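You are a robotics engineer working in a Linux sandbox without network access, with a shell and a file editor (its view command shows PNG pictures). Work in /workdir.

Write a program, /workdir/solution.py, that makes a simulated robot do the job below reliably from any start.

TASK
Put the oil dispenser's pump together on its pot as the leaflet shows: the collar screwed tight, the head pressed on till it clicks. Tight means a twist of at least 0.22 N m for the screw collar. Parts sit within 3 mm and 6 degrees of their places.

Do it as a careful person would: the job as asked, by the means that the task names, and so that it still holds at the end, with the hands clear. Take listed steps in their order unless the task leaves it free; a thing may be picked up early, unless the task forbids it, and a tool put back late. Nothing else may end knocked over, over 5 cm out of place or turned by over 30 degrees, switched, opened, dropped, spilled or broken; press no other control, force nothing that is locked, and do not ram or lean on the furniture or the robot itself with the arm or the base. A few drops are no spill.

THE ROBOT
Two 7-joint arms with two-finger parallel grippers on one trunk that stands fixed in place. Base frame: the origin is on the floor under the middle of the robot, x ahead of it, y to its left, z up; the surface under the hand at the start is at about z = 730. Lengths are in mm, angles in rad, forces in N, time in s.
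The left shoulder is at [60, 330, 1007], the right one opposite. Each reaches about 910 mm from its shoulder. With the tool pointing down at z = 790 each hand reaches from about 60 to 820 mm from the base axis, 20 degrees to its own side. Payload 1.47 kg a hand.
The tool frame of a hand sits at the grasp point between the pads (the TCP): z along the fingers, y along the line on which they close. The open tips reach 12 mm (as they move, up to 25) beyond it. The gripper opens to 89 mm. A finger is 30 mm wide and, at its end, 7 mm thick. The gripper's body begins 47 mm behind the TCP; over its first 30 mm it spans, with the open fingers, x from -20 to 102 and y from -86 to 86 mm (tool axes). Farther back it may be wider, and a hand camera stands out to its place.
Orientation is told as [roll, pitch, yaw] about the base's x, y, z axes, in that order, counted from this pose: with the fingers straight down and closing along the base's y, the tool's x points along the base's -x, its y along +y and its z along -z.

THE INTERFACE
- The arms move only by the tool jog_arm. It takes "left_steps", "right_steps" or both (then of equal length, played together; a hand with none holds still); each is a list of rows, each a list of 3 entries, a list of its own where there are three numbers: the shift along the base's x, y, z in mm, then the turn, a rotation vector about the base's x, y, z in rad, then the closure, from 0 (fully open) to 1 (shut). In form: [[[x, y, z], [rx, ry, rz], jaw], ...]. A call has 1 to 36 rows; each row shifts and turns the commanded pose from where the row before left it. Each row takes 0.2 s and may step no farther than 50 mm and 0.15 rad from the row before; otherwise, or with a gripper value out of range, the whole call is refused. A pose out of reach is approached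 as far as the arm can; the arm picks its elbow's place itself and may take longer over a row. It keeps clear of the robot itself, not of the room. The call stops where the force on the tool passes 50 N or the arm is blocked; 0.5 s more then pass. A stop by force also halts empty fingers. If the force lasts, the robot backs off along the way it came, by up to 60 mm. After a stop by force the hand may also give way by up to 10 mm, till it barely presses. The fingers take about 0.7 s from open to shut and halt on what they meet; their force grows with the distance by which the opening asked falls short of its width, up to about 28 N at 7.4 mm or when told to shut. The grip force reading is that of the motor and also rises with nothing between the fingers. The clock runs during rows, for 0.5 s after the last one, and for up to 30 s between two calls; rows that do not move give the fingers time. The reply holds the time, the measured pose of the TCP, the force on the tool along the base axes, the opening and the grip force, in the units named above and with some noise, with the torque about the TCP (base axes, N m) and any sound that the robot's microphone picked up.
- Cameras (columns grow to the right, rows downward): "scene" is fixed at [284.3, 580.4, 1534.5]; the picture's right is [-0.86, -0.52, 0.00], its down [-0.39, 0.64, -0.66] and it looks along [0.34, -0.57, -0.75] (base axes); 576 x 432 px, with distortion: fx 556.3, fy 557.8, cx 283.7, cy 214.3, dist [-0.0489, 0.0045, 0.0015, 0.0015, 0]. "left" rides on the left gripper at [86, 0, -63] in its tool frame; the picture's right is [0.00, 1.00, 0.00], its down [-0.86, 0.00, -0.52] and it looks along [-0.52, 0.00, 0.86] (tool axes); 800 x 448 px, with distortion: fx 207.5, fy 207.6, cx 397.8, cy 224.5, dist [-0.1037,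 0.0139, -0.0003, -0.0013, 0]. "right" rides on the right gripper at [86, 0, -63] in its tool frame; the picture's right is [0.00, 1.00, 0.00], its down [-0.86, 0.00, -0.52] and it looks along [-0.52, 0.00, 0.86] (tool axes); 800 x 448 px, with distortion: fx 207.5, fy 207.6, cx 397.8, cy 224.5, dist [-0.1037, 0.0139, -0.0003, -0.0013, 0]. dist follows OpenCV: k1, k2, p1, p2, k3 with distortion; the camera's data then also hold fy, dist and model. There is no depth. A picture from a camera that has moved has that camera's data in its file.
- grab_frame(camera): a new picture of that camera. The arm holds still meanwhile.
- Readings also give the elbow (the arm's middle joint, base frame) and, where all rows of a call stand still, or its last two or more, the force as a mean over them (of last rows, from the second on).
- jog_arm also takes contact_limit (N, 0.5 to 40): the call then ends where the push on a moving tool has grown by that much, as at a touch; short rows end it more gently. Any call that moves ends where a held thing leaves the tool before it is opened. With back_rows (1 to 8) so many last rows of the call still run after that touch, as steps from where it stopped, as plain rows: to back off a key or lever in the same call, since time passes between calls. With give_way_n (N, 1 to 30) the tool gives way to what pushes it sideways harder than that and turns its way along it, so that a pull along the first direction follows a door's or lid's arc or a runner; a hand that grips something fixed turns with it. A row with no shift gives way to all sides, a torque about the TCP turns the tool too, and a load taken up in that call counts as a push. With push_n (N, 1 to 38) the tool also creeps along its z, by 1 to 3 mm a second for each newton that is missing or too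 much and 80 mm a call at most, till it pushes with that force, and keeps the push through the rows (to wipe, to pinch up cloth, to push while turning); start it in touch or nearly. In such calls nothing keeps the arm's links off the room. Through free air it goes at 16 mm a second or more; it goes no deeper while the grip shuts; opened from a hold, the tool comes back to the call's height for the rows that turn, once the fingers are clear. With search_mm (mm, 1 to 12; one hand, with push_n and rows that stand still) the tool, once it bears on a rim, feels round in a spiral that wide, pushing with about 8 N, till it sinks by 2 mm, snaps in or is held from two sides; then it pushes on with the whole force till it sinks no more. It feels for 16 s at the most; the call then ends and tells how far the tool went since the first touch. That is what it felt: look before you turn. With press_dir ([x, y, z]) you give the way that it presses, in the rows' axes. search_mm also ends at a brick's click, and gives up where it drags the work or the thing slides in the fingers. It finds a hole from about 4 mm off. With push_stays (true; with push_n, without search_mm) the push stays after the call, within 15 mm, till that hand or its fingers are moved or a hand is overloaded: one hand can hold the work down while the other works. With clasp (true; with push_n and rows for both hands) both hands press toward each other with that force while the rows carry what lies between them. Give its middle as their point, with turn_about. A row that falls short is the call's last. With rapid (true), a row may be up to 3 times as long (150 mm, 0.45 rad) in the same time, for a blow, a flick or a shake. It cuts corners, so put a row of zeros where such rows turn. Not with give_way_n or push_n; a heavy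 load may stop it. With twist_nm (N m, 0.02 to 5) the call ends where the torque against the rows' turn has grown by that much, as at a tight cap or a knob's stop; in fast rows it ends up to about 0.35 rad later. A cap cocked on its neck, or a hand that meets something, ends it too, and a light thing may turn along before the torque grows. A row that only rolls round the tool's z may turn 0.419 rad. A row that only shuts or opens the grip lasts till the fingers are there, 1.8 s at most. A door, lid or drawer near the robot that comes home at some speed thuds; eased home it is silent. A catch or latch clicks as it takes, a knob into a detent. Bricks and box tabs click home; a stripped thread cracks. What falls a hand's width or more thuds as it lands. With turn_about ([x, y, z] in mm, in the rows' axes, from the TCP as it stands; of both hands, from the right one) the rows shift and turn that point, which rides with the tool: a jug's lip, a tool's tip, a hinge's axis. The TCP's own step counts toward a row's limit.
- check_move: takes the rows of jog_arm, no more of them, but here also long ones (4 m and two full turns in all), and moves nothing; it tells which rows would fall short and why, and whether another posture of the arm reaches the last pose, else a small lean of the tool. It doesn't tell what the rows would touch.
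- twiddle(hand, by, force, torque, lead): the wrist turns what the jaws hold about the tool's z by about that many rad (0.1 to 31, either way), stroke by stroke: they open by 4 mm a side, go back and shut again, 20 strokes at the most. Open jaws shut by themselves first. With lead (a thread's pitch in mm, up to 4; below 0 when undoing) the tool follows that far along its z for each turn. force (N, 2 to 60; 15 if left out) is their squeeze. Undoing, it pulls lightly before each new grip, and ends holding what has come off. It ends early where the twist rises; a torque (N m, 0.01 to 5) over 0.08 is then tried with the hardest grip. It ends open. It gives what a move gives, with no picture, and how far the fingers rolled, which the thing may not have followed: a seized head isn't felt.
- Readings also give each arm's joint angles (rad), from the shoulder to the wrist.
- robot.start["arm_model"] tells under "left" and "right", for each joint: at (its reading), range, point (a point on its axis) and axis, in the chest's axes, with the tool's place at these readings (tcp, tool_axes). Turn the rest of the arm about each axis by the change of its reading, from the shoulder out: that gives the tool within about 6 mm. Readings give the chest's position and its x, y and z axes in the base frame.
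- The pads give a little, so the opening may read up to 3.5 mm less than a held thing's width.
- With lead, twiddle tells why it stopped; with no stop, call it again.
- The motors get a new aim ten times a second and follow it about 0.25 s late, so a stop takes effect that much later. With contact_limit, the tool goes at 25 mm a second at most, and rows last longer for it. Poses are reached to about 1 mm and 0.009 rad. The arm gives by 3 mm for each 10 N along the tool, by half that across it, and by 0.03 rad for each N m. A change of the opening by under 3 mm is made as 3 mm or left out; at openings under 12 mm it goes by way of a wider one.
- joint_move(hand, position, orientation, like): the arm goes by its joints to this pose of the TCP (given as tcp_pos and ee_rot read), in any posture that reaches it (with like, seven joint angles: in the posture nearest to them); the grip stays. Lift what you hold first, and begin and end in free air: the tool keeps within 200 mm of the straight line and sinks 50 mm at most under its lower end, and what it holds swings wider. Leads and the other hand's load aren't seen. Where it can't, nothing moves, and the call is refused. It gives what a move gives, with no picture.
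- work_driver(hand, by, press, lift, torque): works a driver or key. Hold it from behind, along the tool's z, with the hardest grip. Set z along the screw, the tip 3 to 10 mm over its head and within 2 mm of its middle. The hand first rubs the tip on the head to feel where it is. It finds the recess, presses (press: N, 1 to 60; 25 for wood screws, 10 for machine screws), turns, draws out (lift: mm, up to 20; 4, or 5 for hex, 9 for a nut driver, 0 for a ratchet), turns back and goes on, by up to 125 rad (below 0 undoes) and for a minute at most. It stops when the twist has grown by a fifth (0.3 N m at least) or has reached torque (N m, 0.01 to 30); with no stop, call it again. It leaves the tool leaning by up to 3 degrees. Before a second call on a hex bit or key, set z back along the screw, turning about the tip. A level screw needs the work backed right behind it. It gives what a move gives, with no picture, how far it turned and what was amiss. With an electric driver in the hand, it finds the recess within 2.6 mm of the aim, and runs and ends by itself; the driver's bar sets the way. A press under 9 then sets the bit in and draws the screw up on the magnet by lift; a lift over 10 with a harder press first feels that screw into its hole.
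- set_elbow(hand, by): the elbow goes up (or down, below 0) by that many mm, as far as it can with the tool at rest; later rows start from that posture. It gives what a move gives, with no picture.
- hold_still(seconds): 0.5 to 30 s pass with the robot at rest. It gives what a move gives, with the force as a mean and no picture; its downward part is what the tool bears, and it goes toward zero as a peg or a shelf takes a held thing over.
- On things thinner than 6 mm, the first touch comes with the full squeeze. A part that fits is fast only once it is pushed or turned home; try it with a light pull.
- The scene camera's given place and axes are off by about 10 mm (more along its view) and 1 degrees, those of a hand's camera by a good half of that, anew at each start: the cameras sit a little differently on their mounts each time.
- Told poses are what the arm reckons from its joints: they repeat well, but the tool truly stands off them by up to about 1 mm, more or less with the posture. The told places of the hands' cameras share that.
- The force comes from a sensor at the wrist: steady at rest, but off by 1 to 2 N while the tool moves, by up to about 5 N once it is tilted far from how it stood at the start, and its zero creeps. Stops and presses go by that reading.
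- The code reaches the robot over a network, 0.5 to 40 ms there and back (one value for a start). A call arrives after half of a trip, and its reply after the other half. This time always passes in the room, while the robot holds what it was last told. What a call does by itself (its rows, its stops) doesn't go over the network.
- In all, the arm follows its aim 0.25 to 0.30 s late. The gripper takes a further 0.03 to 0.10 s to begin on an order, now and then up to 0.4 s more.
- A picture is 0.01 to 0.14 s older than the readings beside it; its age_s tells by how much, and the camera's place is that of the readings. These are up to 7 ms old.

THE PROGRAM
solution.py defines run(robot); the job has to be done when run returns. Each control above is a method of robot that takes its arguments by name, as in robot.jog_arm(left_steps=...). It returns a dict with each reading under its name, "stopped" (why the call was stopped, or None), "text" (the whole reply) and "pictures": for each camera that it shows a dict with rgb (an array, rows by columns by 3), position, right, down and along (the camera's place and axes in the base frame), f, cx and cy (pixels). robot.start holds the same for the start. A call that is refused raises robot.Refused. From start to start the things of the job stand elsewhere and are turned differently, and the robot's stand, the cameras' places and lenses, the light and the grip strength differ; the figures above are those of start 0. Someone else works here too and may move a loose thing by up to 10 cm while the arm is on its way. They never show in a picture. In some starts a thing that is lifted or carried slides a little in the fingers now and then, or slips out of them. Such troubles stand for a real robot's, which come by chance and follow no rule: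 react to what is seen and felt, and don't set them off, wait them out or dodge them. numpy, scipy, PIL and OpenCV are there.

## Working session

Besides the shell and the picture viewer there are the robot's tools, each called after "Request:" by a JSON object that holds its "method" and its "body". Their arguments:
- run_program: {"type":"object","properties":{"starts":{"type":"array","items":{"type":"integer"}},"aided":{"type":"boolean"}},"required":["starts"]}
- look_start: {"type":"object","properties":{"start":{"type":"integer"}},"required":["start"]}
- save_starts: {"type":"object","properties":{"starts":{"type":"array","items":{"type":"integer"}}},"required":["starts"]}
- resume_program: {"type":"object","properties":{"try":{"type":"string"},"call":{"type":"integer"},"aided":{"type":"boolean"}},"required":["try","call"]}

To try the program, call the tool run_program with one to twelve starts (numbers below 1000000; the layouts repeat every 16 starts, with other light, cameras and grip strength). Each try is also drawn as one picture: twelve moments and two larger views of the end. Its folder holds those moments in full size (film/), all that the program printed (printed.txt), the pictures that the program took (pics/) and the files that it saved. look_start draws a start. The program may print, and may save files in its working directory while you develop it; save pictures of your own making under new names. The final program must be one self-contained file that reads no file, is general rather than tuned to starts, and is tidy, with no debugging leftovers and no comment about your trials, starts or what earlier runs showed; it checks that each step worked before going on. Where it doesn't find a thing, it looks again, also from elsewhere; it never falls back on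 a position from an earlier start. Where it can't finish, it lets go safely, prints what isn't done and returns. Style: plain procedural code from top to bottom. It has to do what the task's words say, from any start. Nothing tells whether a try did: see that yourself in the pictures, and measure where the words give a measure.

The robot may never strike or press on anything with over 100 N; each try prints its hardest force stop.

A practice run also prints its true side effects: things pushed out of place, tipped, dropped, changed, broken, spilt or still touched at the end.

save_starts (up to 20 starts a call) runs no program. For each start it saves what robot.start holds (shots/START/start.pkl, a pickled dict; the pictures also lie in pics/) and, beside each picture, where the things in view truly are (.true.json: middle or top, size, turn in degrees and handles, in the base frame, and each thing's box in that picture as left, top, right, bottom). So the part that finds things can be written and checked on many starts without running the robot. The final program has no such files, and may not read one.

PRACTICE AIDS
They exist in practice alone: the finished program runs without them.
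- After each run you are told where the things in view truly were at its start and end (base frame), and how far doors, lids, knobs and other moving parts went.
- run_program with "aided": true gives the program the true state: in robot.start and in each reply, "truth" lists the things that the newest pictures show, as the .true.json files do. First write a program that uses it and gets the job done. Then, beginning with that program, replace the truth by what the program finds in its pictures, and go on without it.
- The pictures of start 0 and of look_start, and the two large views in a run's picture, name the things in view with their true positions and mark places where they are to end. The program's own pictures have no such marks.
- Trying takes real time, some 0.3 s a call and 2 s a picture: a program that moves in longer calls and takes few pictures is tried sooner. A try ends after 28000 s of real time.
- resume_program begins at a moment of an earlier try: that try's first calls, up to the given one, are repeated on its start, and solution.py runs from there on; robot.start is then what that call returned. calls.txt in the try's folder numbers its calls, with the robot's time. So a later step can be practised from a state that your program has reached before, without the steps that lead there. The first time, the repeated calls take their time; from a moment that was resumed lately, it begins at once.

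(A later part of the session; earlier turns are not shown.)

```bash
cd /workdir && ls && wc -l *.py && cat motion.py && cat vision.py
```

```text
__pycache__
cam.py
data
dev.py
devdrop.py
devsol.py
fh.py
fh2.py
fp.py
harness.py
inhand.py
kin.py
lg.sh
main.py
motion.py
off.py
old
pics
rect.py
rp.py
runs
shapes.py
shots
solution.py
start0
tab.py
vision.py
    6 cam.py
   75 dev.py
   31 devdrop.py
    3 devsol.py
   61 fh.py
   42 fh2.py
   64 fp.py
   64 harness.py
   10 inhand.py
   15 kin.py
  560 main.py
  136 motion.py
   41 off.py
   25 rect.py
   20 rp.py
  307 shapes.py
    3 solution.py
   18 tab.py
  205 vision.py
 1686 total
"""Put the oil dispenser's pump together on its pot.

Both hand cameras survey the table and are calibrated on the pot and on their own fingers. Then seal, barrel,
ball, spring, plunger, collar and head are each measured, picked up, lowered into place by touch and checked.
Lengths are in mm, angles in rad; a part's foot is the middle of its lower end.
"""
import cv2
import numpy as np
from scipy import ndimage
from scipy.spatial import cKDTree
from scipy.spatial.transform import Rotation

SIDE = {"left": 1, "right": -1}
FULL_OPEN = 88.8
LONGEST_STRETCH = 626.0
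LEAST_TWIST = 0.42
TOOL_DOWN = np.diag([-1.0, 1.0, -1.0])
UP = np.array([0.0, 0.0, 1.0])
STILL = (np.zeros(3), np.zeros(3))
STATE = {}


# ---------------------------------------------------------------- arms

def unit(angle):
    return np.stack([np.cos(angle), np.sin(angle), np.zeros_like(angle)], -1)


def wrap(angle):
    return (angle + np.pi) % (2 * np.pi) - np.pi


def apart(first, second):
    return np.linalg.norm((first - second)[..., :2], axis=-1)


def shoulder(hand):
    return np.array([60.0, 330.0 * SIDE[hand], 1007.0])


def bearing(hand, point):
    away = np.asarray(point) - shoulder(hand)
    return np.arctan2(away[1], away[0])


def twisted(hand, point, twist):
    """The yaw of a hand at point whose wrist is wound this far from its stop."""
    return bearing(hand, point) + SIDE[hand] * twist


def nearest_yaw(hand, point, yaw):
    twist = SIDE[hand] * (yaw - bearing(hand, point)) % (2 * np.pi)
    return twisted(hand, point, np.clip(twist, LEAST_TWIST, 2 * np.pi - LEAST_TWIST))


def tool_axes(yaw, lean):
    return Rotation.from_euler("yz", [-lean, yaw]).as_matrix() @ TOOL_DOWN


def tip_reach(width):
    """How far the fingertips stand out beyond the TCP at this opening."""
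    return np.sqrt(55.0 ** 2 - ((width - 17.0) / 2) ** 2) - 29.6


def stretch(hand, point, yaw, lean):
    """The span that upper arm and forearm have to bridge for this pose."""
    along = tool_axes(yaw, lean)[:, 2]
    span = np.asarray(point) - 247.0 * along - shoulder(hand)
    rise = span @ along
    return np.hypot(rise, np.sqrt(span @ span - rise ** 2) - 76.0)


def within_reach(hand, point, yaw, lean):
    point = np.array(point, float)
    while stretch(hand, point, yaw, lean) > LONGEST_STRETCH and apart(point, shoulder(hand)) > 300:
        point -= unit(bearing(hand, point))
    return point


def reading(hand, name):
    return np.array(STATE["reply"][hand + "_" + name])


def tool_frame(hand):
    turn = Rotation.from_euler("xyz", reading(hand, "ee_rot")).as_matrix()
    return reading(hand, "tcp_pos"), turn @ TOOL_DOWN


def tool_pose(hand):
    point, axes = tool_frame(hand)
    yaw = np.arctan2(-axes[0, 1], axes[1, 1])
    wound = twisted(hand, point, reading(hand, "joint angles")[6] + np.pi)
    return point, wound + wrap(yaw - wound), np.arctan2(axes[:, 2] @ unit(yaw), -axes[2, 2])


def jog(hand, rows, **options):
    """Play rows of (shift, turn); true if they ran to their end."""
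    closure = STATE["closure"][hand]
    steps = [[[float(v) for v in shift], [float(v) for v in turn], closure] for shift, turn in rows]
    for first in range(0, len(steps), 36):
        STATE["reply"] = STATE["robot"].jog_arm(**{hand + "_steps": steps[first:first + 36]}, **options)
        if STATE["reply"]["stopped"] or "out of reach" in STATE["reply"]["text"]:
            return False
    return True


def set_jaws(hand, width):
    STATE["closure"][hand] = float(np.clip(1 - width / FULL_OPEN, 0, 1))
    jog(hand, [STILL, STILL])


def shift(hand, offset, step=20.0, **options):
    count = int(np.ceil(np.linalg.norm(offset) / step + 1e-6))
    return jog(hand, [(offset / count, np.zeros(3))] * count + [STILL], **options)


def move(hand, point, yaw, lean=0.0, step=30.0, **options):
    """Go straight toward a pose, drawing in where it is out of reach. Turning the wrist makes the elbow sink."""
    start, yaw0, lean0 = tool_pose(hand)
    twist0, twist1 = yaw0 - bearing(hand, start), yaw - bearing(hand, point)
    turn = abs(twist1 - twist0) + abs(yaw - yaw0 - twist1 + twist0) + abs(lean - lean0)
    count = int(max(1, np.ceil(np.linalg.norm(point - start) / step), np.ceil(turn / 0.135)))
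    rows, last, last_axes = [], start, tool_frame(hand)[1]
    for share in np.arange(1, count + 1) / count:
        here = start + share * (point - start)
        angles = bearing(hand, here) + twist0 + share * (twist1 - twist0), lean0 + share * (lean - lean0)
        here, axes = within_reach(hand, here, *angles), tool_axes(*angles)
        rows.append((here - last, Rotation.from_matrix(axes @ last_axes.T).as_rotvec()))
        last, last_axes = here, axes
    pieces = np.array_split(np.arange(count), max(1, int(np.ceil(abs(twist1 - twist0) / 2))))
    for piece in pieces:
        if not jog(hand, [rows[number] for number in piece] + [STILL], **options):
            return False
        if count > 5 and abs(reading(hand, "joint angles")[2]) > 0.35:
            STATE["reply"] = STATE["robot"].set_elbow(hand=hand, by=150)
    return True
from motion import *

TABLE = 730.0
LAYERS = {"grey": (-1.0, 0.0, 1.0), "red": (1.0, -1.0, 0.0), "green": (-1.0, 1.0, 0.0), "dark": (-0.2, -0.2, -0.2)}
FINGER_LINES = np.array([[(15, 7.4, -4), (15, 7.4, -13), (0, 1, 0)], [(15, 3, -1.6), (15, 6, -1.6), (0, 0, 1)],
                         [(11, 0, -1.4), (-11, 0, -1.4), (0, -1, 0)], [(-15, 0.2, -6), (-15, 0.2, -30), (0, -1, 0)]])
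CAMERA_PLACE = np.array([86.0, 0.0, -62.6])
CAMERA_AXES = np.array([[0.0, -0.8557, -0.5175], [1.0, 0.0, 0.0], [0.0, -0.5175, 0.8557]])


def register(picture, hand, tcp, opening):
    """Give a picture the tool's frame at its moment, on the same footing as the tool's readings."""
    axes = np.column_stack([picture["right"], picture["down"], picture["along"]]) @ CAMERA_AXES.T
    told = picture["position"] - axes @ CAMERA_PLACE
    STATE["gaps"][hand].append(told - tcp)
    return dict(picture, hand=hand, axes=axes, tcp=told - np.mean(STATE["gaps"][hand], 0), opening=float(opening))


def viewpoint(picture, mount=None):
    mount = STATE["mount"][picture["hand"]] if mount is None else mount
    axes = picture["axes"] @ CAMERA_AXES @ Rotation.from_rotvec(mount[3:]).as_matrix()
    return picture["tcp"] + picture["axes"] @ (CAMERA_PLACE + mount[:3]), axes


def project(picture, points):
    eye, axes = viewpoint(picture)
    local = (np.asarray(points) - eye) @ axes
    depth = np.maximum(local[..., 2], 1e-3)
    x, y = local[..., 0] / depth, local[..., 1] / depth
    k1, k2, p1, p2, k3 = picture["dist"]
    r = np.minimum(x * x + y * y, 9.0)
    gain = 1 + r * (k1 + r * (k2 + r * k3))
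    column = picture["cx"] + picture["f"] * (x * gain + 2 * p1 * x * y + p2 * (r + 2 * x * x))
    row = picture["cy"] + picture["fy"] * (y * gain + p1 * (r + 2 * y * y) + 2 * p2 * x * y)
    return np.clip(np.stack([column, row], -1), -2000, 2000).astype(np.float32)


def sample(image, pixels):
    flat = pixels.reshape(-1, 2)
    grid = np.pad(flat, ((0, -len(flat) % 512 + 512), (0, 0))).reshape(-1, 512, 2)
    values = cv2.remap(image, grid, None, cv2.INTER_LINEAR, borderMode=cv2.BORDER_CONSTANT, borderValue=(0, 0, 0))
    return values.reshape((-1,) + image.shape[2:])[:len(flat)].reshape(pixels.shape[:-1] + image.shape[2:])


def table_grid(step, low=(280, -460), high=(840, 460)):
    x, y = np.meshgrid(np.arange(low[0], high[0], step), np.arange(low[1], high[1], step), indexing="ij")
    return np.stack([x, y, np.zeros_like(x)], -1).astype(float)


def room_mask(picture, margin, held=()):
    """1 where the picture shows the room, 0 on the gripper and on the held bodies (points in the tool's axes)."""
    half, tip = picture["opening"] / 2, tip_reach(picture["opening"])
    boxes = [[(-20, 30), (-48, 48), (-58, -48)]]
    for side in (-1, 1):
        boxes.append([(-15, 15), (side * half, side * (half + 9)), (tip - 32, tip - 1)])
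        boxes.append([(-15, 15), (side * half, side * (half + 18)), (tip - 60, tip - 33)])
        boxes.append([(-17, 17), (side * (half - 8), side * (half + 30)), (tip - 90, tip - 55)])
    bodies = [np.stack(np.meshgrid(*[np.linspace(*span, 5) for span in box]), -1).reshape(-1, 3) for box in boxes]
    mask = np.zeros(picture["rgb"].shape[:2], np.uint8)
    for body in bodies + list(held):
        pixels = project(picture, picture["tcp"] + body @ picture["axes"].T)
        cv2.fillConvexPoly(mask, cv2.convexHull(np.round(pixels).astype(np.int32)), 1)
    mask = cv2.dilate(mask, cv2.getStructuringElement(cv2.MORPH_ELLIPSE, (2 * margin + 1,) * 2))
    return np.pad(1.0 - mask[2:-2, 2:-2].astype(np.float32), 2)


def wood_colour(pictures):
    spots = table_grid(8, (350, -380), (750, 380)) + TABLE * UP
    colours = []
    for picture in pictures:
        pixels = project(picture, spots)
        colours.append(sample(picture["rgb"], pixels)[sample(room_mask(picture, 24), pixels) > 0.99])
    colours = np.concatenate(colours) + 1.0
    return np.median(colours / colours.mean(1, keepdims=True), 0) * np.median(colours.mean(1))


def develop(picture, held=()):
    picture["free"] = room_mask(picture, 3 if STATE["mount"][picture["hand"]].any() else 20, held)
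    return picture


def tones(picture):
    """The picture's colours as shares of the table's."""
    return picture["rgb"] / STATE["wood"][picture["hand"]].astype(np.float32)


def blocked(solids, eye, points, upto):
    ray = points - eye
    a = ray[:, 0] ** 2 + ray[:, 1] ** 2 + 1e-9
    nearest = -(ray[:, :2] @ eye[:2]) / a
    miss = eye[:2] @ eye[:2] - a * nearest ** 2
    hit = np.zeros(len(points), bool)
    for radius, low, high in solids:
        half = np.sqrt(np.maximum(radius ** 2 - miss, 0) / a)
        first, last = np.sort([(low - eye[2]) / (ray[:, 2] + 1e-9), (high - eye[2]) / (ray[:, 2] + 1e-9)], 0)
        hit |= np.maximum(first, nearest - half) < np.minimum(np.minimum(last, nearest + half), upto)
    return hit


def outline(shape, eye):
    """Visible edge points of a turned part, seen from eye, in the part's own axes."""
    found = []
    facing = np.arctan2(eye[1], eye[0])
    for kind, radius, heights, layer in shape["edges"]:
        if kind == "side":
            graze = np.arccos(min(radius / np.hypot(eye[0], eye[1]), 1.0))
            z = np.linspace(*heights, int(np.clip((heights[1] - heights[0]) / 2, 2, 20)))
            angle, z = np.repeat([facing - graze, facing + graze], len(z)), np.tile(z, 2)
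        else:
            angle = np.linspace(0, 2 * np.pi, int(np.clip(2.5 * radius, 24, 90)), endpoint=False)
            z = np.full(len(angle), float(heights))
        radial = np.stack([np.cos(angle), np.sin(angle), 0 * angle], -1)
        points = radius * radial + z[:, None] * UP
        tangent = np.tile(UP, (len(z), 1)) if kind == "side" else np.cross(UP, radial)
        ray = points - eye
        if kind == "ball":
            across = np.cross(eye - heights * UP, UP)
            down = np.cross(eye - heights * UP, across)
            radial = radial[:, :2] @ [across / np.linalg.norm(across), down / np.linalg.norm(down)]
            points = heights * UP + radius * radial
            ray = points - eye
            tangent = np.cross(radial, ray)
        normal = np.cross(tangent, ray)
        normal /= np.linalg.norm(normal, axis=1, keepdims=True)
        normal *= np.sign((normal * radial).sum(1, keepdims=True))
        if kind in ("side", "rim"):
            keep = ~blocked(shape["solids"], eye, points + 0.8 * normal, np.inf)
        else:
            keep = ~blocked(shape["solids"], eye, points + 0.3 * UP, 0.98)
        found.append(np.hstack([points, normal, np.tile(LAYERS[layer], (len(z), 1))])[keep])
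    found = np.vstack(found)
    return found[:, :3], found[:, 3:6], found[:, 6:]


def find_edges(picture, points, normal, layer, reach, masked=True):
    """For each point, the plane through the camera that holds the nearby edge, and its weight."""
    eye, axes = viewpoint(picture)
    size = np.linalg.norm(points - eye, axis=1, keepdims=True) / picture["f"]
    offsets = np.arange(-reach - 2.0, reach + 2.1, 0.5)
    pixels = project(picture, points[:, None] + (size * offsets)[..., None] * normal[:, None])
    tone = sample(tones(picture), pixels)
    slope = -ndimage.gaussian_filter1d((tone * layer[:, None]).sum(2), 1.6, 1, order=1, mode="nearest")
    slope *= 2 / (tone.mean((1, 2))[:, None] + 0.15)
    index = 4 + np.argmax((slope * (1 - 0.3 * (offsets / reach) ** 2))[:, 4:-4], 1)
    before, peak, after = [slope[np.arange(len(index)), index + k] for k in (-1, 0, 1)]
    bend = np.maximum(2 * peak - before - after, 1e-6)
    offset = offsets[index] + 0.5 * np.clip(0.5 * (after - before) / bend, -1, 1)
    weight = np.clip((peak - 0.012) / 0.05, 0, 1) * (np.abs(offset) < reach + 0.2)
    ray = points + size * offset[:, None] * normal - eye
    plane = normal - ray * ((normal * ray).sum(1) / (ray * ray).sum(1))[:, None]
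    seen = sample(picture["free"], pixels).min(1) > 0.99 if masked else np.ones(len(points), bool)
    return (plane @ axes / size)[seen], weight[seen], seen


def part_edges(picture, shape, foot, turn, reach):
    local, normal, layer = outline(shape, (viewpoint(picture)[0] - foot) @ turn)
    plane, weight, seen = find_edges(picture, foot + local @ turn.T, normal @ turn.T, layer, reach)
    return picture, local[seen], plane, weight


def finger_edges(picture, reach):
    half, tip = picture["opening"] / 2, tip_reach(picture["opening"])
    lines = FINGER_LINES + np.array([(0, half, tip), (0, half, tip), (0, 0, 0)])
    first, last, outward = np.vstack([lines, lines * (1, -1, 1)]).repeat(5, 0).transpose(1, 0, 2) @ picture["axes"].T
    points = picture["tcp"] + first + np.tile(np.linspace(0, 1, 5), 8)[:, None] * (last - first)
    normal = np.cross(last - first, points - viewpoint(picture)[0])
    normal *= np.sign((normal * outward).sum(1, keepdims=True)) / np.linalg.norm(normal, axis=1, keepdims=True)
    plane, weight, _ = find_edges(picture, points, normal, np.tile(LAYERS["dark"], (len(points), 1)), reach, False)
    return picture, points, plane, weight


def fit_outline(shape, pictures, foot, freedom=(20, 20, 0, 0, 0), reaches=(6, 4, 2.5, 2), hand=None):
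    """Fit place and tilt of a part to its edges; with hand, that hand's camera mount as well."""
    spread = np.array(list(freedom) + ([6, 6, 6, 0.01, 0.01, 0.01] if hand else []), float)
    guess = np.zeros(len(spread))
    start = np.asarray(foot, float)

    def unpack(values):
        values = values * spread
        return start + values[:3], Rotation.from_rotvec([*values[3:5], 0]).as_matrix(), values[5:] if hand else None

    def misfit(values):
        place, axes, mount = unpack(values)
        gaps = []
        for number, (picture, points, plane, _) in enumerate(edges):
            eye, camera = viewpoint(picture, mount)
            points = place + points @ axes.T if number < len(pictures) else points
            gaps.append((((points - eye) @ camera) * plane).sum(1))
        return np.concatenate(gaps)

    for reach in reaches:
        edges = [part_edges(picture, shape, *unpack(guess)[:2], reach) for picture in pictures]
        if hand:
            edges += [finger_edges(picture, reach) for picture in pictures]
        weight = np.concatenate([edge[3] for edge in edges])
        for _ in range(4):
            gap = misfit(guess)
            slopes = np.column_stack([(misfit(guess + 1e-3 * step) - gap) * 1e3 for step in np.eye(len(guess))])
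            trust = weight / (1 + (gap / (0.25 * reach)) ** 2)
            guess = guess - np.linalg.solve(slopes.T * trust @ slopes + np.eye(len(guess)), slopes.T * trust @ gap + guess)
        if hand:
            STATE["mount"][hand] = unpack(guess)[2]
    gap = misfit(guess)
    support = (weight * np.exp(-(gap / 1.2) ** 2)).sum() / (len(gap) + 10)
    return unpack(guess)[0], unpack(guess)[1], support
```

```bash
cd /workdir && cat shapes.py && cat harness.py && cat devsol.py
```

```text
from vision import *

NEUTRAL = (0.17, -0.05)
MAP = table_grid(4, (300, -540), (920, 470)) + TABLE * UP
RADIUS = {"pot": 68, "seal": 21, "barrel": 20, "ball": 7, "spring": 9, "plunger": 9.5, "collar": 26, "head": 15}
HEIGHT = {"pot": 108, "seal": 12, "barrel": 111, "ball": 14, "spring": 50, "plunger": 75, "collar": 36, "head": 26}
SOLIDS = {"seal": [(20.8, 8, 12), (15, 0, 8)], "barrel": [(20, 96, 99), (12.2, 0, 111)], "ball": [(6, 3, 13)],
          "spring": [(9, 0, 50)], "plunger": [(9.5, 0, 14), (6, 14, 63), (4, 63, 75)],
          "collar": [(26, 0, 20), (24.5, 20, 32), (16, 32, 36)], "head": [(15, 0, 26)]}
RINGS = {"seal": [(12.7, 12)], "barrel": [(9.9, 111)], "plunger": [(9.5, 14)], "collar": [(6.5, 36)]}
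GREY = ("barrel", "ball", "spring", "collar")
SPOUT = np.array([(x, 0, 19) for x in range(14, 66, 2)] + [(66, 0, z) for z in (17, 15, 13)], float)


def silhouette(solids, layer):
    edges = [("side", radius, (low + 1, high - 1), layer) for radius, low, high in solids if high - low > 3]
    return edges + [("rim", radius, z, layer) for radius, *ends in solids for z in set(ends)]


def turned(solids, layer, *more):
    return {"solids": solids, "edges": silhouette(solids, layer) + list(more)}


SHAPES = {
    "pot": {"solids": [(20, 90, 108)], "edges": [("ring", 66.1, 86.3, "grey"), ("ring", 15.2, 108, "dark")]},
    "lid": {"solids": [(28, 90, 190)], "edges": [("ring", 66.1, 86.3, "grey")]},
    "nib": {"solids": [(3.7, 63, 74.5), (5.9, 0, 63)],
            "edges": [("side", 5.9, (42, 62), "grey"), ("side", 3.7, (66, 73), "grey"), ("rim", 3.7, 74.5, "grey")]},
    "seal": turned([(20.7, 8.2, 11.7)], "red"),
    "barrel": turned([(20, 99, 99), (12.2, 99, 110.6)], "grey", ("ring", 9.7, 110.6, "dark")),
    "ball": {"solids": [], "edges": [("ball", 4.9, 7.9, "grey")]},
    "spring": turned([(8.8, 3, 50.5)], "grey"),
    "plunger": {"solids": [(3.7, 63, 74.5), (5.9, 0, 63)],
                "edges": [("side", 5.9, (22, 62), "grey"), ("side", 3.7, (66, 73), "grey"), ("rim", 3.7, 74.5, "grey")]},
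    "collar": turned([(25.9, 0.7, 20), (24.5, 20, 32), (16, 32, 36)], "dark", ("ring", 6.35, 36, "dark")),
    "head": turned([(14.4, 4, 24.7)], "green"),
}
HUE, SPOT, SEEN = 0, 1, 2
LOOKS = {
    "pot": (NEUTRAL, [(55, 90, 90, HUE, 1), (82, 86, 86, HUE, -1)]),
    "seal": ((-0.27, 0.33), [(17, 12, 12, HUE, 1), (27, 10, 10, HUE, -1), (2, 6, 6, HUE, -0.7)]),
    "barrel": (NEUTRAL, [(16, 99, 99, HUE, 0.5), (5, 111, 111, SPOT, 0.6), (16, 99, 99, SPOT, -0.6), (27, 99, 105, HUE, -0.3)]),
    "ball": (NEUTRAL, [(1.5, 8, 8, HUE, 1), (12, 7, 7, HUE, -1.7)]),
    "spring": ((0.14, -0.04), [(5, 8, 46, HUE, 1.2), (16, 2, 50, HUE, -1.7)]),
    "plunger": ((0.42, -0.17), [(2, 32, 72, HUE, 1), (14, 36, 76, HUE, -1)]),
    "collar": (NEUTRAL, [(20, 8, 32, HUE, 1), (34, 2, 32, HUE, -1)]),
    "head": ((0.25, -0.35), [(10, 14, 25, HUE, 1), (22, 4, 25, HUE, -1)]),
}


def hues(picture):
    red, green, blue = cv2.GaussianBlur(tones(picture), (0, 0), 0.8).transpose(2, 0, 1) + 0.04
    return (blue - red) / (blue + red), (red - green) / (red + green), green


def layered(picture, *layers):
    """An 8-bit image of these layers, blank on the gripper, with a last layer that tells where the room is seen."""
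    return (255 * np.clip(np.dstack(layers + (picture["free"],)), 0, 1) * picture["free"][..., None]).astype(np.uint8)


def likeness(picture, hue):
    """Per pixel: how near it is to this hue, how dark beside its neighbours, and whether the room is seen."""
    cool, warm, light = hues(picture)
    match = 1.25 - 1.4 * np.hypot(cool - hue[0], warm - hue[1]) / np.hypot(*hue)
    spot = 2.5 * (1 - light / cv2.GaussianBlur(light, (0, 0), 9))
    return layered(picture, match, spot)


def probe_scores(pictures, maps, spots, probes):
    """For each spot, the weighted likeness at rings of probes round it, averaged over the views."""
    angle = np.linspace(0, 2 * np.pi, 10, endpoint=False)
    score = np.zeros(len(spots))
    for radius, low, high, layer, share in probes:
        total, count = np.zeros(len(spots)), np.full(len(spots), 0.3)
        for picture, image in zip(pictures, maps):
            eye = viewpoint(picture)[0]
            toward = eye - spots - high * UP
            distance = np.linalg.norm(toward, axis=1)
            near = np.flatnonzero((distance < 480) & (toward[:, 2] > 0.42 * distance))
            facing = np.arctan2(toward[near, 1], toward[near, 0])[:, None] + angle
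            rise = np.broadcast_to(low + (high - low) * (1 - np.cos(angle)) / 2, facing.shape)
            points = spots[near, None] + np.stack([radius * np.cos(facing), radius * np.sin(facing), rise], -1)
            values = sample(image, project(picture, points)).mean(1) / 255
            weight = (250 / distance[near]) ** 2
            if "pot" in STATE["places"]:
                foot = STATE["places"]["pot"]
                weight *= ~blocked([(68, 0, 88)], eye - foot, spots[near] + 0.5 * (low + high) * UP - foot, 1)
            total[near] += weight * values[:, layer]
            count[near] += weight * values[:, SEEN]
        score += share * total / count
    return score


def candidates(name, pictures, spots, most=4):
    hue, probes = LOOKS[name]
    maps = [likeness(picture, hue) for picture in pictures]
    spots = spots[probe_scores(pictures, maps, spots, probes[:1]) > 0.3 * probes[0][4]]
    score = probe_scores(pictures, maps, spots, probes)
    found = []
    while len(found) < most and len(spots):
        best = np.argmax(score)
        found.append((spots[best], score[best]))
        far = np.linalg.norm(spots - spots[best], axis=1) > 25
        spots, score = spots[far], score[far]
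    return found


def mean_over_views(pictures, images, points, weights=None):
    """Mean of the images at the points over the views that see them, and how much was seen."""
    total, count = 0.0, 0.0
    for number, (picture, image) in enumerate(zip(pictures, images)):
        pixels = project(picture, points)
        weight = sample(picture["free"], pixels) * (1.0 if weights is None else weights[number])
        total, count = total + weight * sample(image.astype(np.float32), pixels), count + weight
    return total / (count + 1e-6), count


def spout_angle(pictures, foot):
    angle = np.radians(np.arange(360))
    points = foot + 20 * UP + np.arange(24, 56, 4)[:, None, None] * unit(angle)
    images = [likeness(picture, LOOKS["head"][0])[..., HUE] for picture in pictures]
    weights = [np.linalg.norm(viewpoint(picture)[0] - foot) ** -3 * 1e7 for picture in pictures]
    green = mean_over_views(pictures, images, points, weights)[0].mean(0)
    best = np.argmax(ndimage.gaussian_filter1d(green, 3, mode="wrap"))
    near = np.arange(-9, 10)
    share = np.maximum(green[(best + near) % 360] - 0.3 * green[best], 0) + 1e-6
    return np.radians(best + near @ share / share.sum())


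def label_angle(pictures):
    """Where the middle of the label's green band is on the pot's wall; None if it isn't seen."""
    degrees = np.arange(360)
    outward = unit(np.radians(degrees))
    points = STATE["places"]["pot"] + 67 * outward + np.array([52, 56, 60])[:, None, None] * UP
    toward = [viewpoint(picture)[0] - points for picture in pictures]
    weights = [np.maximum(200 * (way * outward).sum(2) / (way * way).sum(2) - 0.06, 0) ** 2 for way in toward]
    green, seen = mean_over_views(pictures, [-hues(picture)[1] for picture in pictures], points, weights)
    green, seen = green.mean(0), np.minimum(seen.min(0), 0.02)
    band = np.interp(np.abs((degrees + 180) % 360 - 180), [26, 30, 36.5, 39.5], [0.08, 0.16, 0.16, 0.0])
    gain = [(seen * (green ** 2 - (green - np.roll(band, turn)) ** 2)).sum() for turn in degrees]
    return np.radians(np.argmax(gain)) if max(gain) > 0.001 else None


def skin(name):
    """Points just under a part's surface and points just outside it, in its own axes."""
    points = np.random.default_rng(0).uniform((-32, -32, -6), (76, 32, HEIGHT[name] + 6), (60000, 3))
    radial, height = np.hypot(points[:, 0], points[:, 1]), points[:, 2]
    gap = np.min([np.max([radial - radius, low - height, height - high], 0) for radius, low, high in SOLIDS[name]], 0)
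    if name == "seal":
        gap = np.maximum(gap, 12.5 - radial)
    if name == "head":
        gap = np.minimum(gap, cKDTree(SPOUT).query(points)[0] - 4)
    return points[(gap > -3) & (gap < -0.5)][:400], points[(gap > 1.5) & (gap < 5)][:500]


def body(name):
    return STATE["places"][name] + skin(name)[0] @ STATE["turns"][name].T


def footprint(name, margin):
    if name == "pot":
        return apart(MAP, STATE["places"]["pot"]) < RADIUS["pot"] + margin
    return ndimage.binary_fill_holes(cKDTree(body(name)[:, :2]).query(MAP[..., :2], distance_upper_bound=99)[0] < margin + 1)


def height_map(pictures):
    """Top of all that is neither bare table nor a known part, carved out of the views."""
    maps = []
    for picture in pictures:
        cool, warm, light = hues(picture)
        bare = cv2.erode(np.clip((0.085 - np.hypot(cool, 1.5 * warm)) / 0.03, 0, 1), np.ones((3, 3)))
        white = (np.hypot(cool - NEUTRAL[0], warm - NEUTRAL[1]) < 0.07) & (light > 0.7)
        brown = (cool < -0.04) & (warm > 0.04) & (warm < 0.2)
        maps.append(layered(picture, bare, white, brown))

    def shares(points):
        total, pot = np.zeros((len(points), 4)), STATE["places"]["pot"]
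        for picture, image in zip(pictures, maps):
            eye = viewpoint(picture)[0]
            seen = (np.linalg.norm(points - eye, axis=1) < 480) & ~blocked([(70, 0, 88)], eye - pot, points - pot, 1)
            total += sample(image, project(picture, points)) * seen[:, None] / 255
        return np.vstack([total[:, :3].T / (total[:, 3] + 0.01), total[:, 3] > 0.5])

    bare, white, brown, seen = shares(MAP.reshape(-1, 3) + 4 * UP).reshape((4,) + MAP.shape[:2])
    taken = (bare < 0.25) & (seen > 0)
    cells = ndimage.binary_dilation(taken, iterations=2)
    height = 10.0 * taken
    for level in np.arange(12, 130, 8):
        above = shares(MAP[cells] + level * UP)
        filled = above[0] + above[1] * (white[cells] < 0.4) < 0.25
        height[cells] = np.where(filled & (above[3] > 0), level + 6, height[cells])
    for name in STATE["places"]:
        height[footprint(name, 8 + 0.15 * HEIGHT[name])] = 0
    block = np.zeros_like(taken)
    block[taken] = shares(MAP[taken] + 25 * UP)[2] > 0.5
    block = ndimage.binary_fill_holes(ndimage.binary_closing(block & (brown > 0.4), np.ones((3, 3))))
    block = ndimage.binary_opening(block, np.ones((4, 4)))
    if "plunger" in STATE["places"] and STATE["places"]["plunger"][2] > TABLE + 3:
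        block &= apart(MAP, STATE["places"]["plunger"]) < 115
    height[ndimage.binary_dilation(block, iterations=7)] = 0
    height[ndimage.binary_dilation(block)] = 27
    board = ndimage.binary_opening(ndimage.binary_fill_holes(taken & (brown < 0.4)), np.ones((9, 25)))
    slope = 8.4 * ndimage.distance_transform_edt(board) + 8
    return np.where(ndimage.binary_dilation(board, iterations=4), slope * ndimage.binary_dilation(board), height)


# ---------------------------------------------------------------- parts that have moved, fallen or slid

def carve(name, pictures, points):
    """How well all views agree that each point has the part's hue. The pot's lid shares the hue of grey parts."""
    total, count, pot = np.full(len(points), 0.3 * np.log(0.1)), np.full(len(points), 0.3), STATE["places"]["pot"]
    hue = LOOKS[name][0]
    for picture in pictures:
        eye, image = viewpoint(picture)[0], likeness(picture, hue)
        values = sample(cv2.GaussianBlur(image, (0, 0), 1.5) if name == "spring" else image, project(picture, points)) / 255
        hidden = blocked([(69, 0, 89)], eye - pot, points - pot, np.inf if name in GREY else 1)
        distance = np.linalg.norm(points - eye, axis=1)
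        weight = values[:, SEEN] * (distance < 450) * ~hidden * 200 / distance
        total += weight * np.log(values[:, HUE] / (values[:, SEEN] + 1e-3) + 0.1)
        count += weight
    return np.exp(total / count)


def blobs(name, pictures, known):
    """Spots that have a part's hue, the likeliest first; those under the known heights count less."""
    levels = np.array([7, 14, 22, 34, 50, 98])
    points = MAP[:, :, None] + levels[:, None] * UP
    volume = carve(name, pictures, points.reshape(-1, 3)).reshape(points.shape[:3])
    volume[levels < ndimage.maximum_filter(known, 3)[..., None]] *= 0.4
    volume, spots = ndimage.gaussian_filter(volume, (0.8, 0.8, 0)), []
    for _ in range(5):
        spots.append(points.reshape(-1, 3)[np.argmax(volume)])
        volume[apart(MAP, spots[-1]) < 25 + HEIGHT[name] / 2] = 0
    return spots


def find_pose(name, pictures, spot):
    """The score, foot and axes of the pose that best fills the volume carved out round spot."""
    reach = int(HEIGHT[name] / 2) + 60
    low = np.array([spot[0] - reach, spot[1] - reach, TABLE + 1])
    grid = low + 2.0 * np.indices((reach, reach, int(spot[2] - TABLE + reach) // 2)).transpose(1, 2, 3, 0)
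    volume = carve(name, pictures, grid.reshape(-1, 3)).reshape(grid.shape[:3])
    inside, outside = skin(name)
    middle = inside.mean(0)
    points = np.vstack([inside, outside]) - middle
    weights = np.r_[np.full(len(inside), 1 / len(inside)), np.full(len(outside), -1 / len(outside))]
    random, turns, centres = np.random.default_rng(0), Rotation.create_group("I"), np.tile(spot, (60, 1))
    for spread in np.geomspace(1, 0.05, 30):
        parents, fresh = np.arange(60).repeat(12), (np.arange(720) % 12 > 0)[:, None]
        centres = centres[parents] + fresh * random.normal(0, (4 + HEIGHT[name] / 10) * spread, (720, 3))
        turns = Rotation.from_rotvec(fresh * random.normal(0, 0.4 * spread, (720, 3))) * turns[parents]
        axes = turns.as_matrix()
        placed = centres[:, None] + points @ axes.transpose(0, 2, 1)
        scores = ndimage.map_coordinates(volume, ((placed - low) / 2).transpose(2, 0, 1), order=1, cval=0.1) @ weights
        scores -= 0.02 * np.maximum(TABLE - placed[:, :len(inside), 2].min(1), 0)
        scores += 0.02 * np.cos(2 * np.arccos(np.clip(axes[:, 2, 2], -1, 1))) ** 16
        best = 12 * np.arange(60) + scores.reshape(60, 12).argmax(1)
        centres, turns, scores = centres[best], turns[best], scores[best]
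    turn = turns[int(np.argmax(scores))].as_matrix()
    return scores.max(), centres[np.argmax(scores)] - turn @ middle, turn


def edge_field(picture):
    """Per pixel the doubled direction of its edge, scaled so that all clear edges count alike."""
    light = np.log(cv2.GaussianBlur(tones(picture), (0, 0), 0.9) + 0.15) @ [[0.33, 1.5, -1], [0.33, -1.5, 0], [0.33, 0, 1]]
    down, across = np.gradient(light, axis=(0, 1))
    power = cv2.dilate((across ** 2 + down ** 2).sum(2), np.ones((5, 5))) + 0.001
    field = np.dstack([(across ** 2 - down ** 2).sum(2), 2 * (across * down).sum(2)])
    return (field * (room_mask(picture, 1) / power)[..., None]).astype(np.float32)


def from_tool(picture):
    return dict(picture, tcp=np.zeros(3), axes=np.eye(3))


def learn_marks(name, picture):
    """Points on the held part where this picture shows edges, and the edges' directions."""
    shape = turned(SOLIDS[name], "grey", *[("ring", radius, z, "grey") for radius, z in RINGS.get(name, [])])
    if name == "spring":
        shape = {"solids": [], "edges": [("ring", 8.5, z, "grey") for z in np.linspace(0.5, 49.5, 9)]}
    view, axes = from_tool(picture), tool_axes(0, STATE["slant"])
    points, normal, _ = outline(shape, axes @ (viewpoint(view)[0] - STATE["held"]))
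    tries = points[:, None] + np.linspace(-1.5, 1.5, 13)[:, None] * normal[:, None]
    pixels = project(view, STATE["held"] + tries @ axes)
    across, down = (pixels[:, -1] - pixels[:, 0]).T
    ways = unit(2 * np.arctan2(down, across))[:, :2]
    match = (sample(edge_field(picture), pixels) * ways[:, None]).sum(2)
    clear = match.max(1) > 0.4
    weights = np.where(clear, 1, 0.3)
    return tries[np.arange(len(tries)), np.where(clear, match.argmax(1), 6)], ways * weights[:, None] / weights.sum()


def track_marks(picture, arm):
    """The held part's foot and slant, turned about a point arm up its axis; None if it sits as it did."""
    (points, ways), field, view = STATE["marks"], edge_field(picture), from_tool(picture)
    slides = np.stack(np.meshgrid(np.arange(-8.0, 9), 0, np.arange(-10.0, 17)), -1).reshape(-1, 3)
    pivot, fits = STATE["held"] + arm * tool_axes(0, STATE["slant"])[2], []
    for turn in np.arange(-int(0.45 * arm), int(0.45 * arm) + 1) / arm:
        axes = tool_axes(0, STATE["slant"] + turn)
        feet = pivot + slides - arm * axes[2]
        scores = (sample(field, project(view, feet[:, None] + points @ axes)) * ways).sum((1, 2))
        scores -= np.abs(slides) @ (0.004, 0, 0.001) + 0.08 * abs(turn)
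        fits.append((scores.max(), STATE["slant"] + turn, feet[np.argmax(scores)]))
    score, slant, foot = max(fits, key=lambda fit: fit[0])
    before = (sample(field, project(view, STATE["held"] + points @ tool_axes(0, STATE["slant"]))) * ways).sum()
    note("track", foot - STATE["held"], np.degrees(slant - STATE["slant"]), score, before)
    return (foot, slant) if score > before + 0.09 else None
import builtins, pickle, time, os, numpy as np
np.set_printoptions(precision=2, suppress=True, linewidth=250, legacy='1.25')
NAMES={'seal':'neck seal','barrel':'pump barrel','ball':'valve ball','spring':'pump spring','plunger':'pump plunger','collar':'screw collar','head':'pump head','pot':'dispenser pot'}
H={'T':{},'n':0,'pics':[],'seen':set(),'time':{}}
def log(*a):
    with open('log.txt','a') as f: print(*a,file=f)
def fmt(v):
    if isinstance(v,(float,np.floating)): return '%.2f'%v
    if isinstance(v,(tuple,list)): return '('+' '.join(fmt(x) for x in v)+')'
    return str(v)
def true_foot(n):
    t=H['T'].get(NAMES[n])
    if t is None: return None
    c=np.array(t['centre'],float);c[2]=t['foot_top_z'][0]
    if n=='head': a=np.radians(t['yaw']);c=c+27*np.array([-np.sin(a),np.cos(a),0])
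    return c
def extra(r):
    return [l[:230] for l in r['text'].split('\n') if l and not l.startswith(('left_','right_','chest','t:','left joints','right joints','taken','truth'))]
def note(*a,true=None,hand=None,held=None,look=False):
    import motion; S=motion.STATE
    s='#%d '%H['n']+' '.join(fmt(x) for x in a)
    if look and hand:
        import main; main.snap(hand)
    if hand:
        r=S['reply']; s+=' | %s F%s T%s op%.1f'%(hand[0],np.array(r[hand+'_contact_force']),np.array(r[hand+'_ft_torque']),r[hand+'_opening'])
    n=true or held
    if n and true_foot(n) is not None:
        t=H['T'][NAMES[n]]; s+=' | TRUE%s %s yaw %d tilt %d'%('' if NAMES[n] in H['seen'] else '(old)',true_foot(n),t['yaw'],t['tilt'])
        if held and S.get('held') is not None:
            tcp,ax=motion.tool_frame(hand); s+=' inhand err %s'%((true_foot(n)-tcp)@ax-S['held'])
    log(s)
builtins.note=note
class Wrap:
    def __init__(s,robot): s.r=robot; s.start=robot.start; s.Refused=robot.Refused; s.upd(robot.start)
    def upd(s,r):
        if r.get('pictures') and 'truth' in r:
            H['seen']={t['name'] for t in r['truth']}
            for t in r['truth']:
                o=H['T'].get(t['name'])
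                if o and 'bottle' not in t['name'] and 'leaflet' not in t['name'] and np.linalg.norm(np.array(o['centre'])-t['centre'])>8 and t['foot_top_z'][0]<740: log('#%d   MOVED'%H['n'],t['name'],o['centre'],'->',t['centre'],'tilt',t['tilt'])
                H['T'][t['name']]=t
    def __getattr__(s,name):
        def call(**k):
            t0=time.time(); r=getattr(s.r,name)(**k); H['n']+=1; s.upd(r); H['time'][name]=H['time'].get(name,0)+time.time()-t0
            if 'left_tcp_pos' in r:
                h=k.get('hand') or ('left' if 'left_steps' in k else 'right')
                with open('joints.txt','a') as f: print(H['n'],h[0],np.array(r[h+'_tcp_pos']).round(),np.array(r[h+'_ee_rot']),np.array(r[h+'_joint angles']),np.array(r[h+'_elbow']).round(),file=f)
            if name=='grab_frame':
                import motion; S=motion.STATE; h=k['camera']
                H['pics'].append(dict({a:b for a,b in r['pictures'][h].items() if a!='rgb'},call=H['n'],hand=h,tcp=S['reply'][h+'_tcp_pos'],opening=S['reply'][h+'_opening'],T=dict(H['T']),held=S.get('held'),upright=S.get('upright'),loose=list(S['loose'])))
            else:
                e=[x for x in extra(r) if 'changed by as much' not in x and not (name=='set_elbow' and 'out of reach' in x)]
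                if e: log('#%d   %s t=%.0f'%(H['n'],name,r.get('t',0)),e)
            return r
        return call
def go(robot):
    import main, motion, traceback
    t=time.time()
    try: main.run(Wrap(robot))
    except Exception: log(traceback.format_exc()); raise
    finally:
        S=motion.STATE
        log('END calls',H['n'],'pics',len(H['pics']),'real %.0f'%(time.time()-t),'sim',S['reply'].get('t'),{k:int(v) for k,v in H['time'].items()},'cpu %.0f'%time.process_time())
        pickle.dump({'pics':H['pics'],'state':{k:v for k,v in S.items() if k not in('robot','reply','last')}},open('meta.pkl','wb'))
import sys; sys.path.insert(0,"/workdir")
import harness
def run(robot): harness.go(robot)
```

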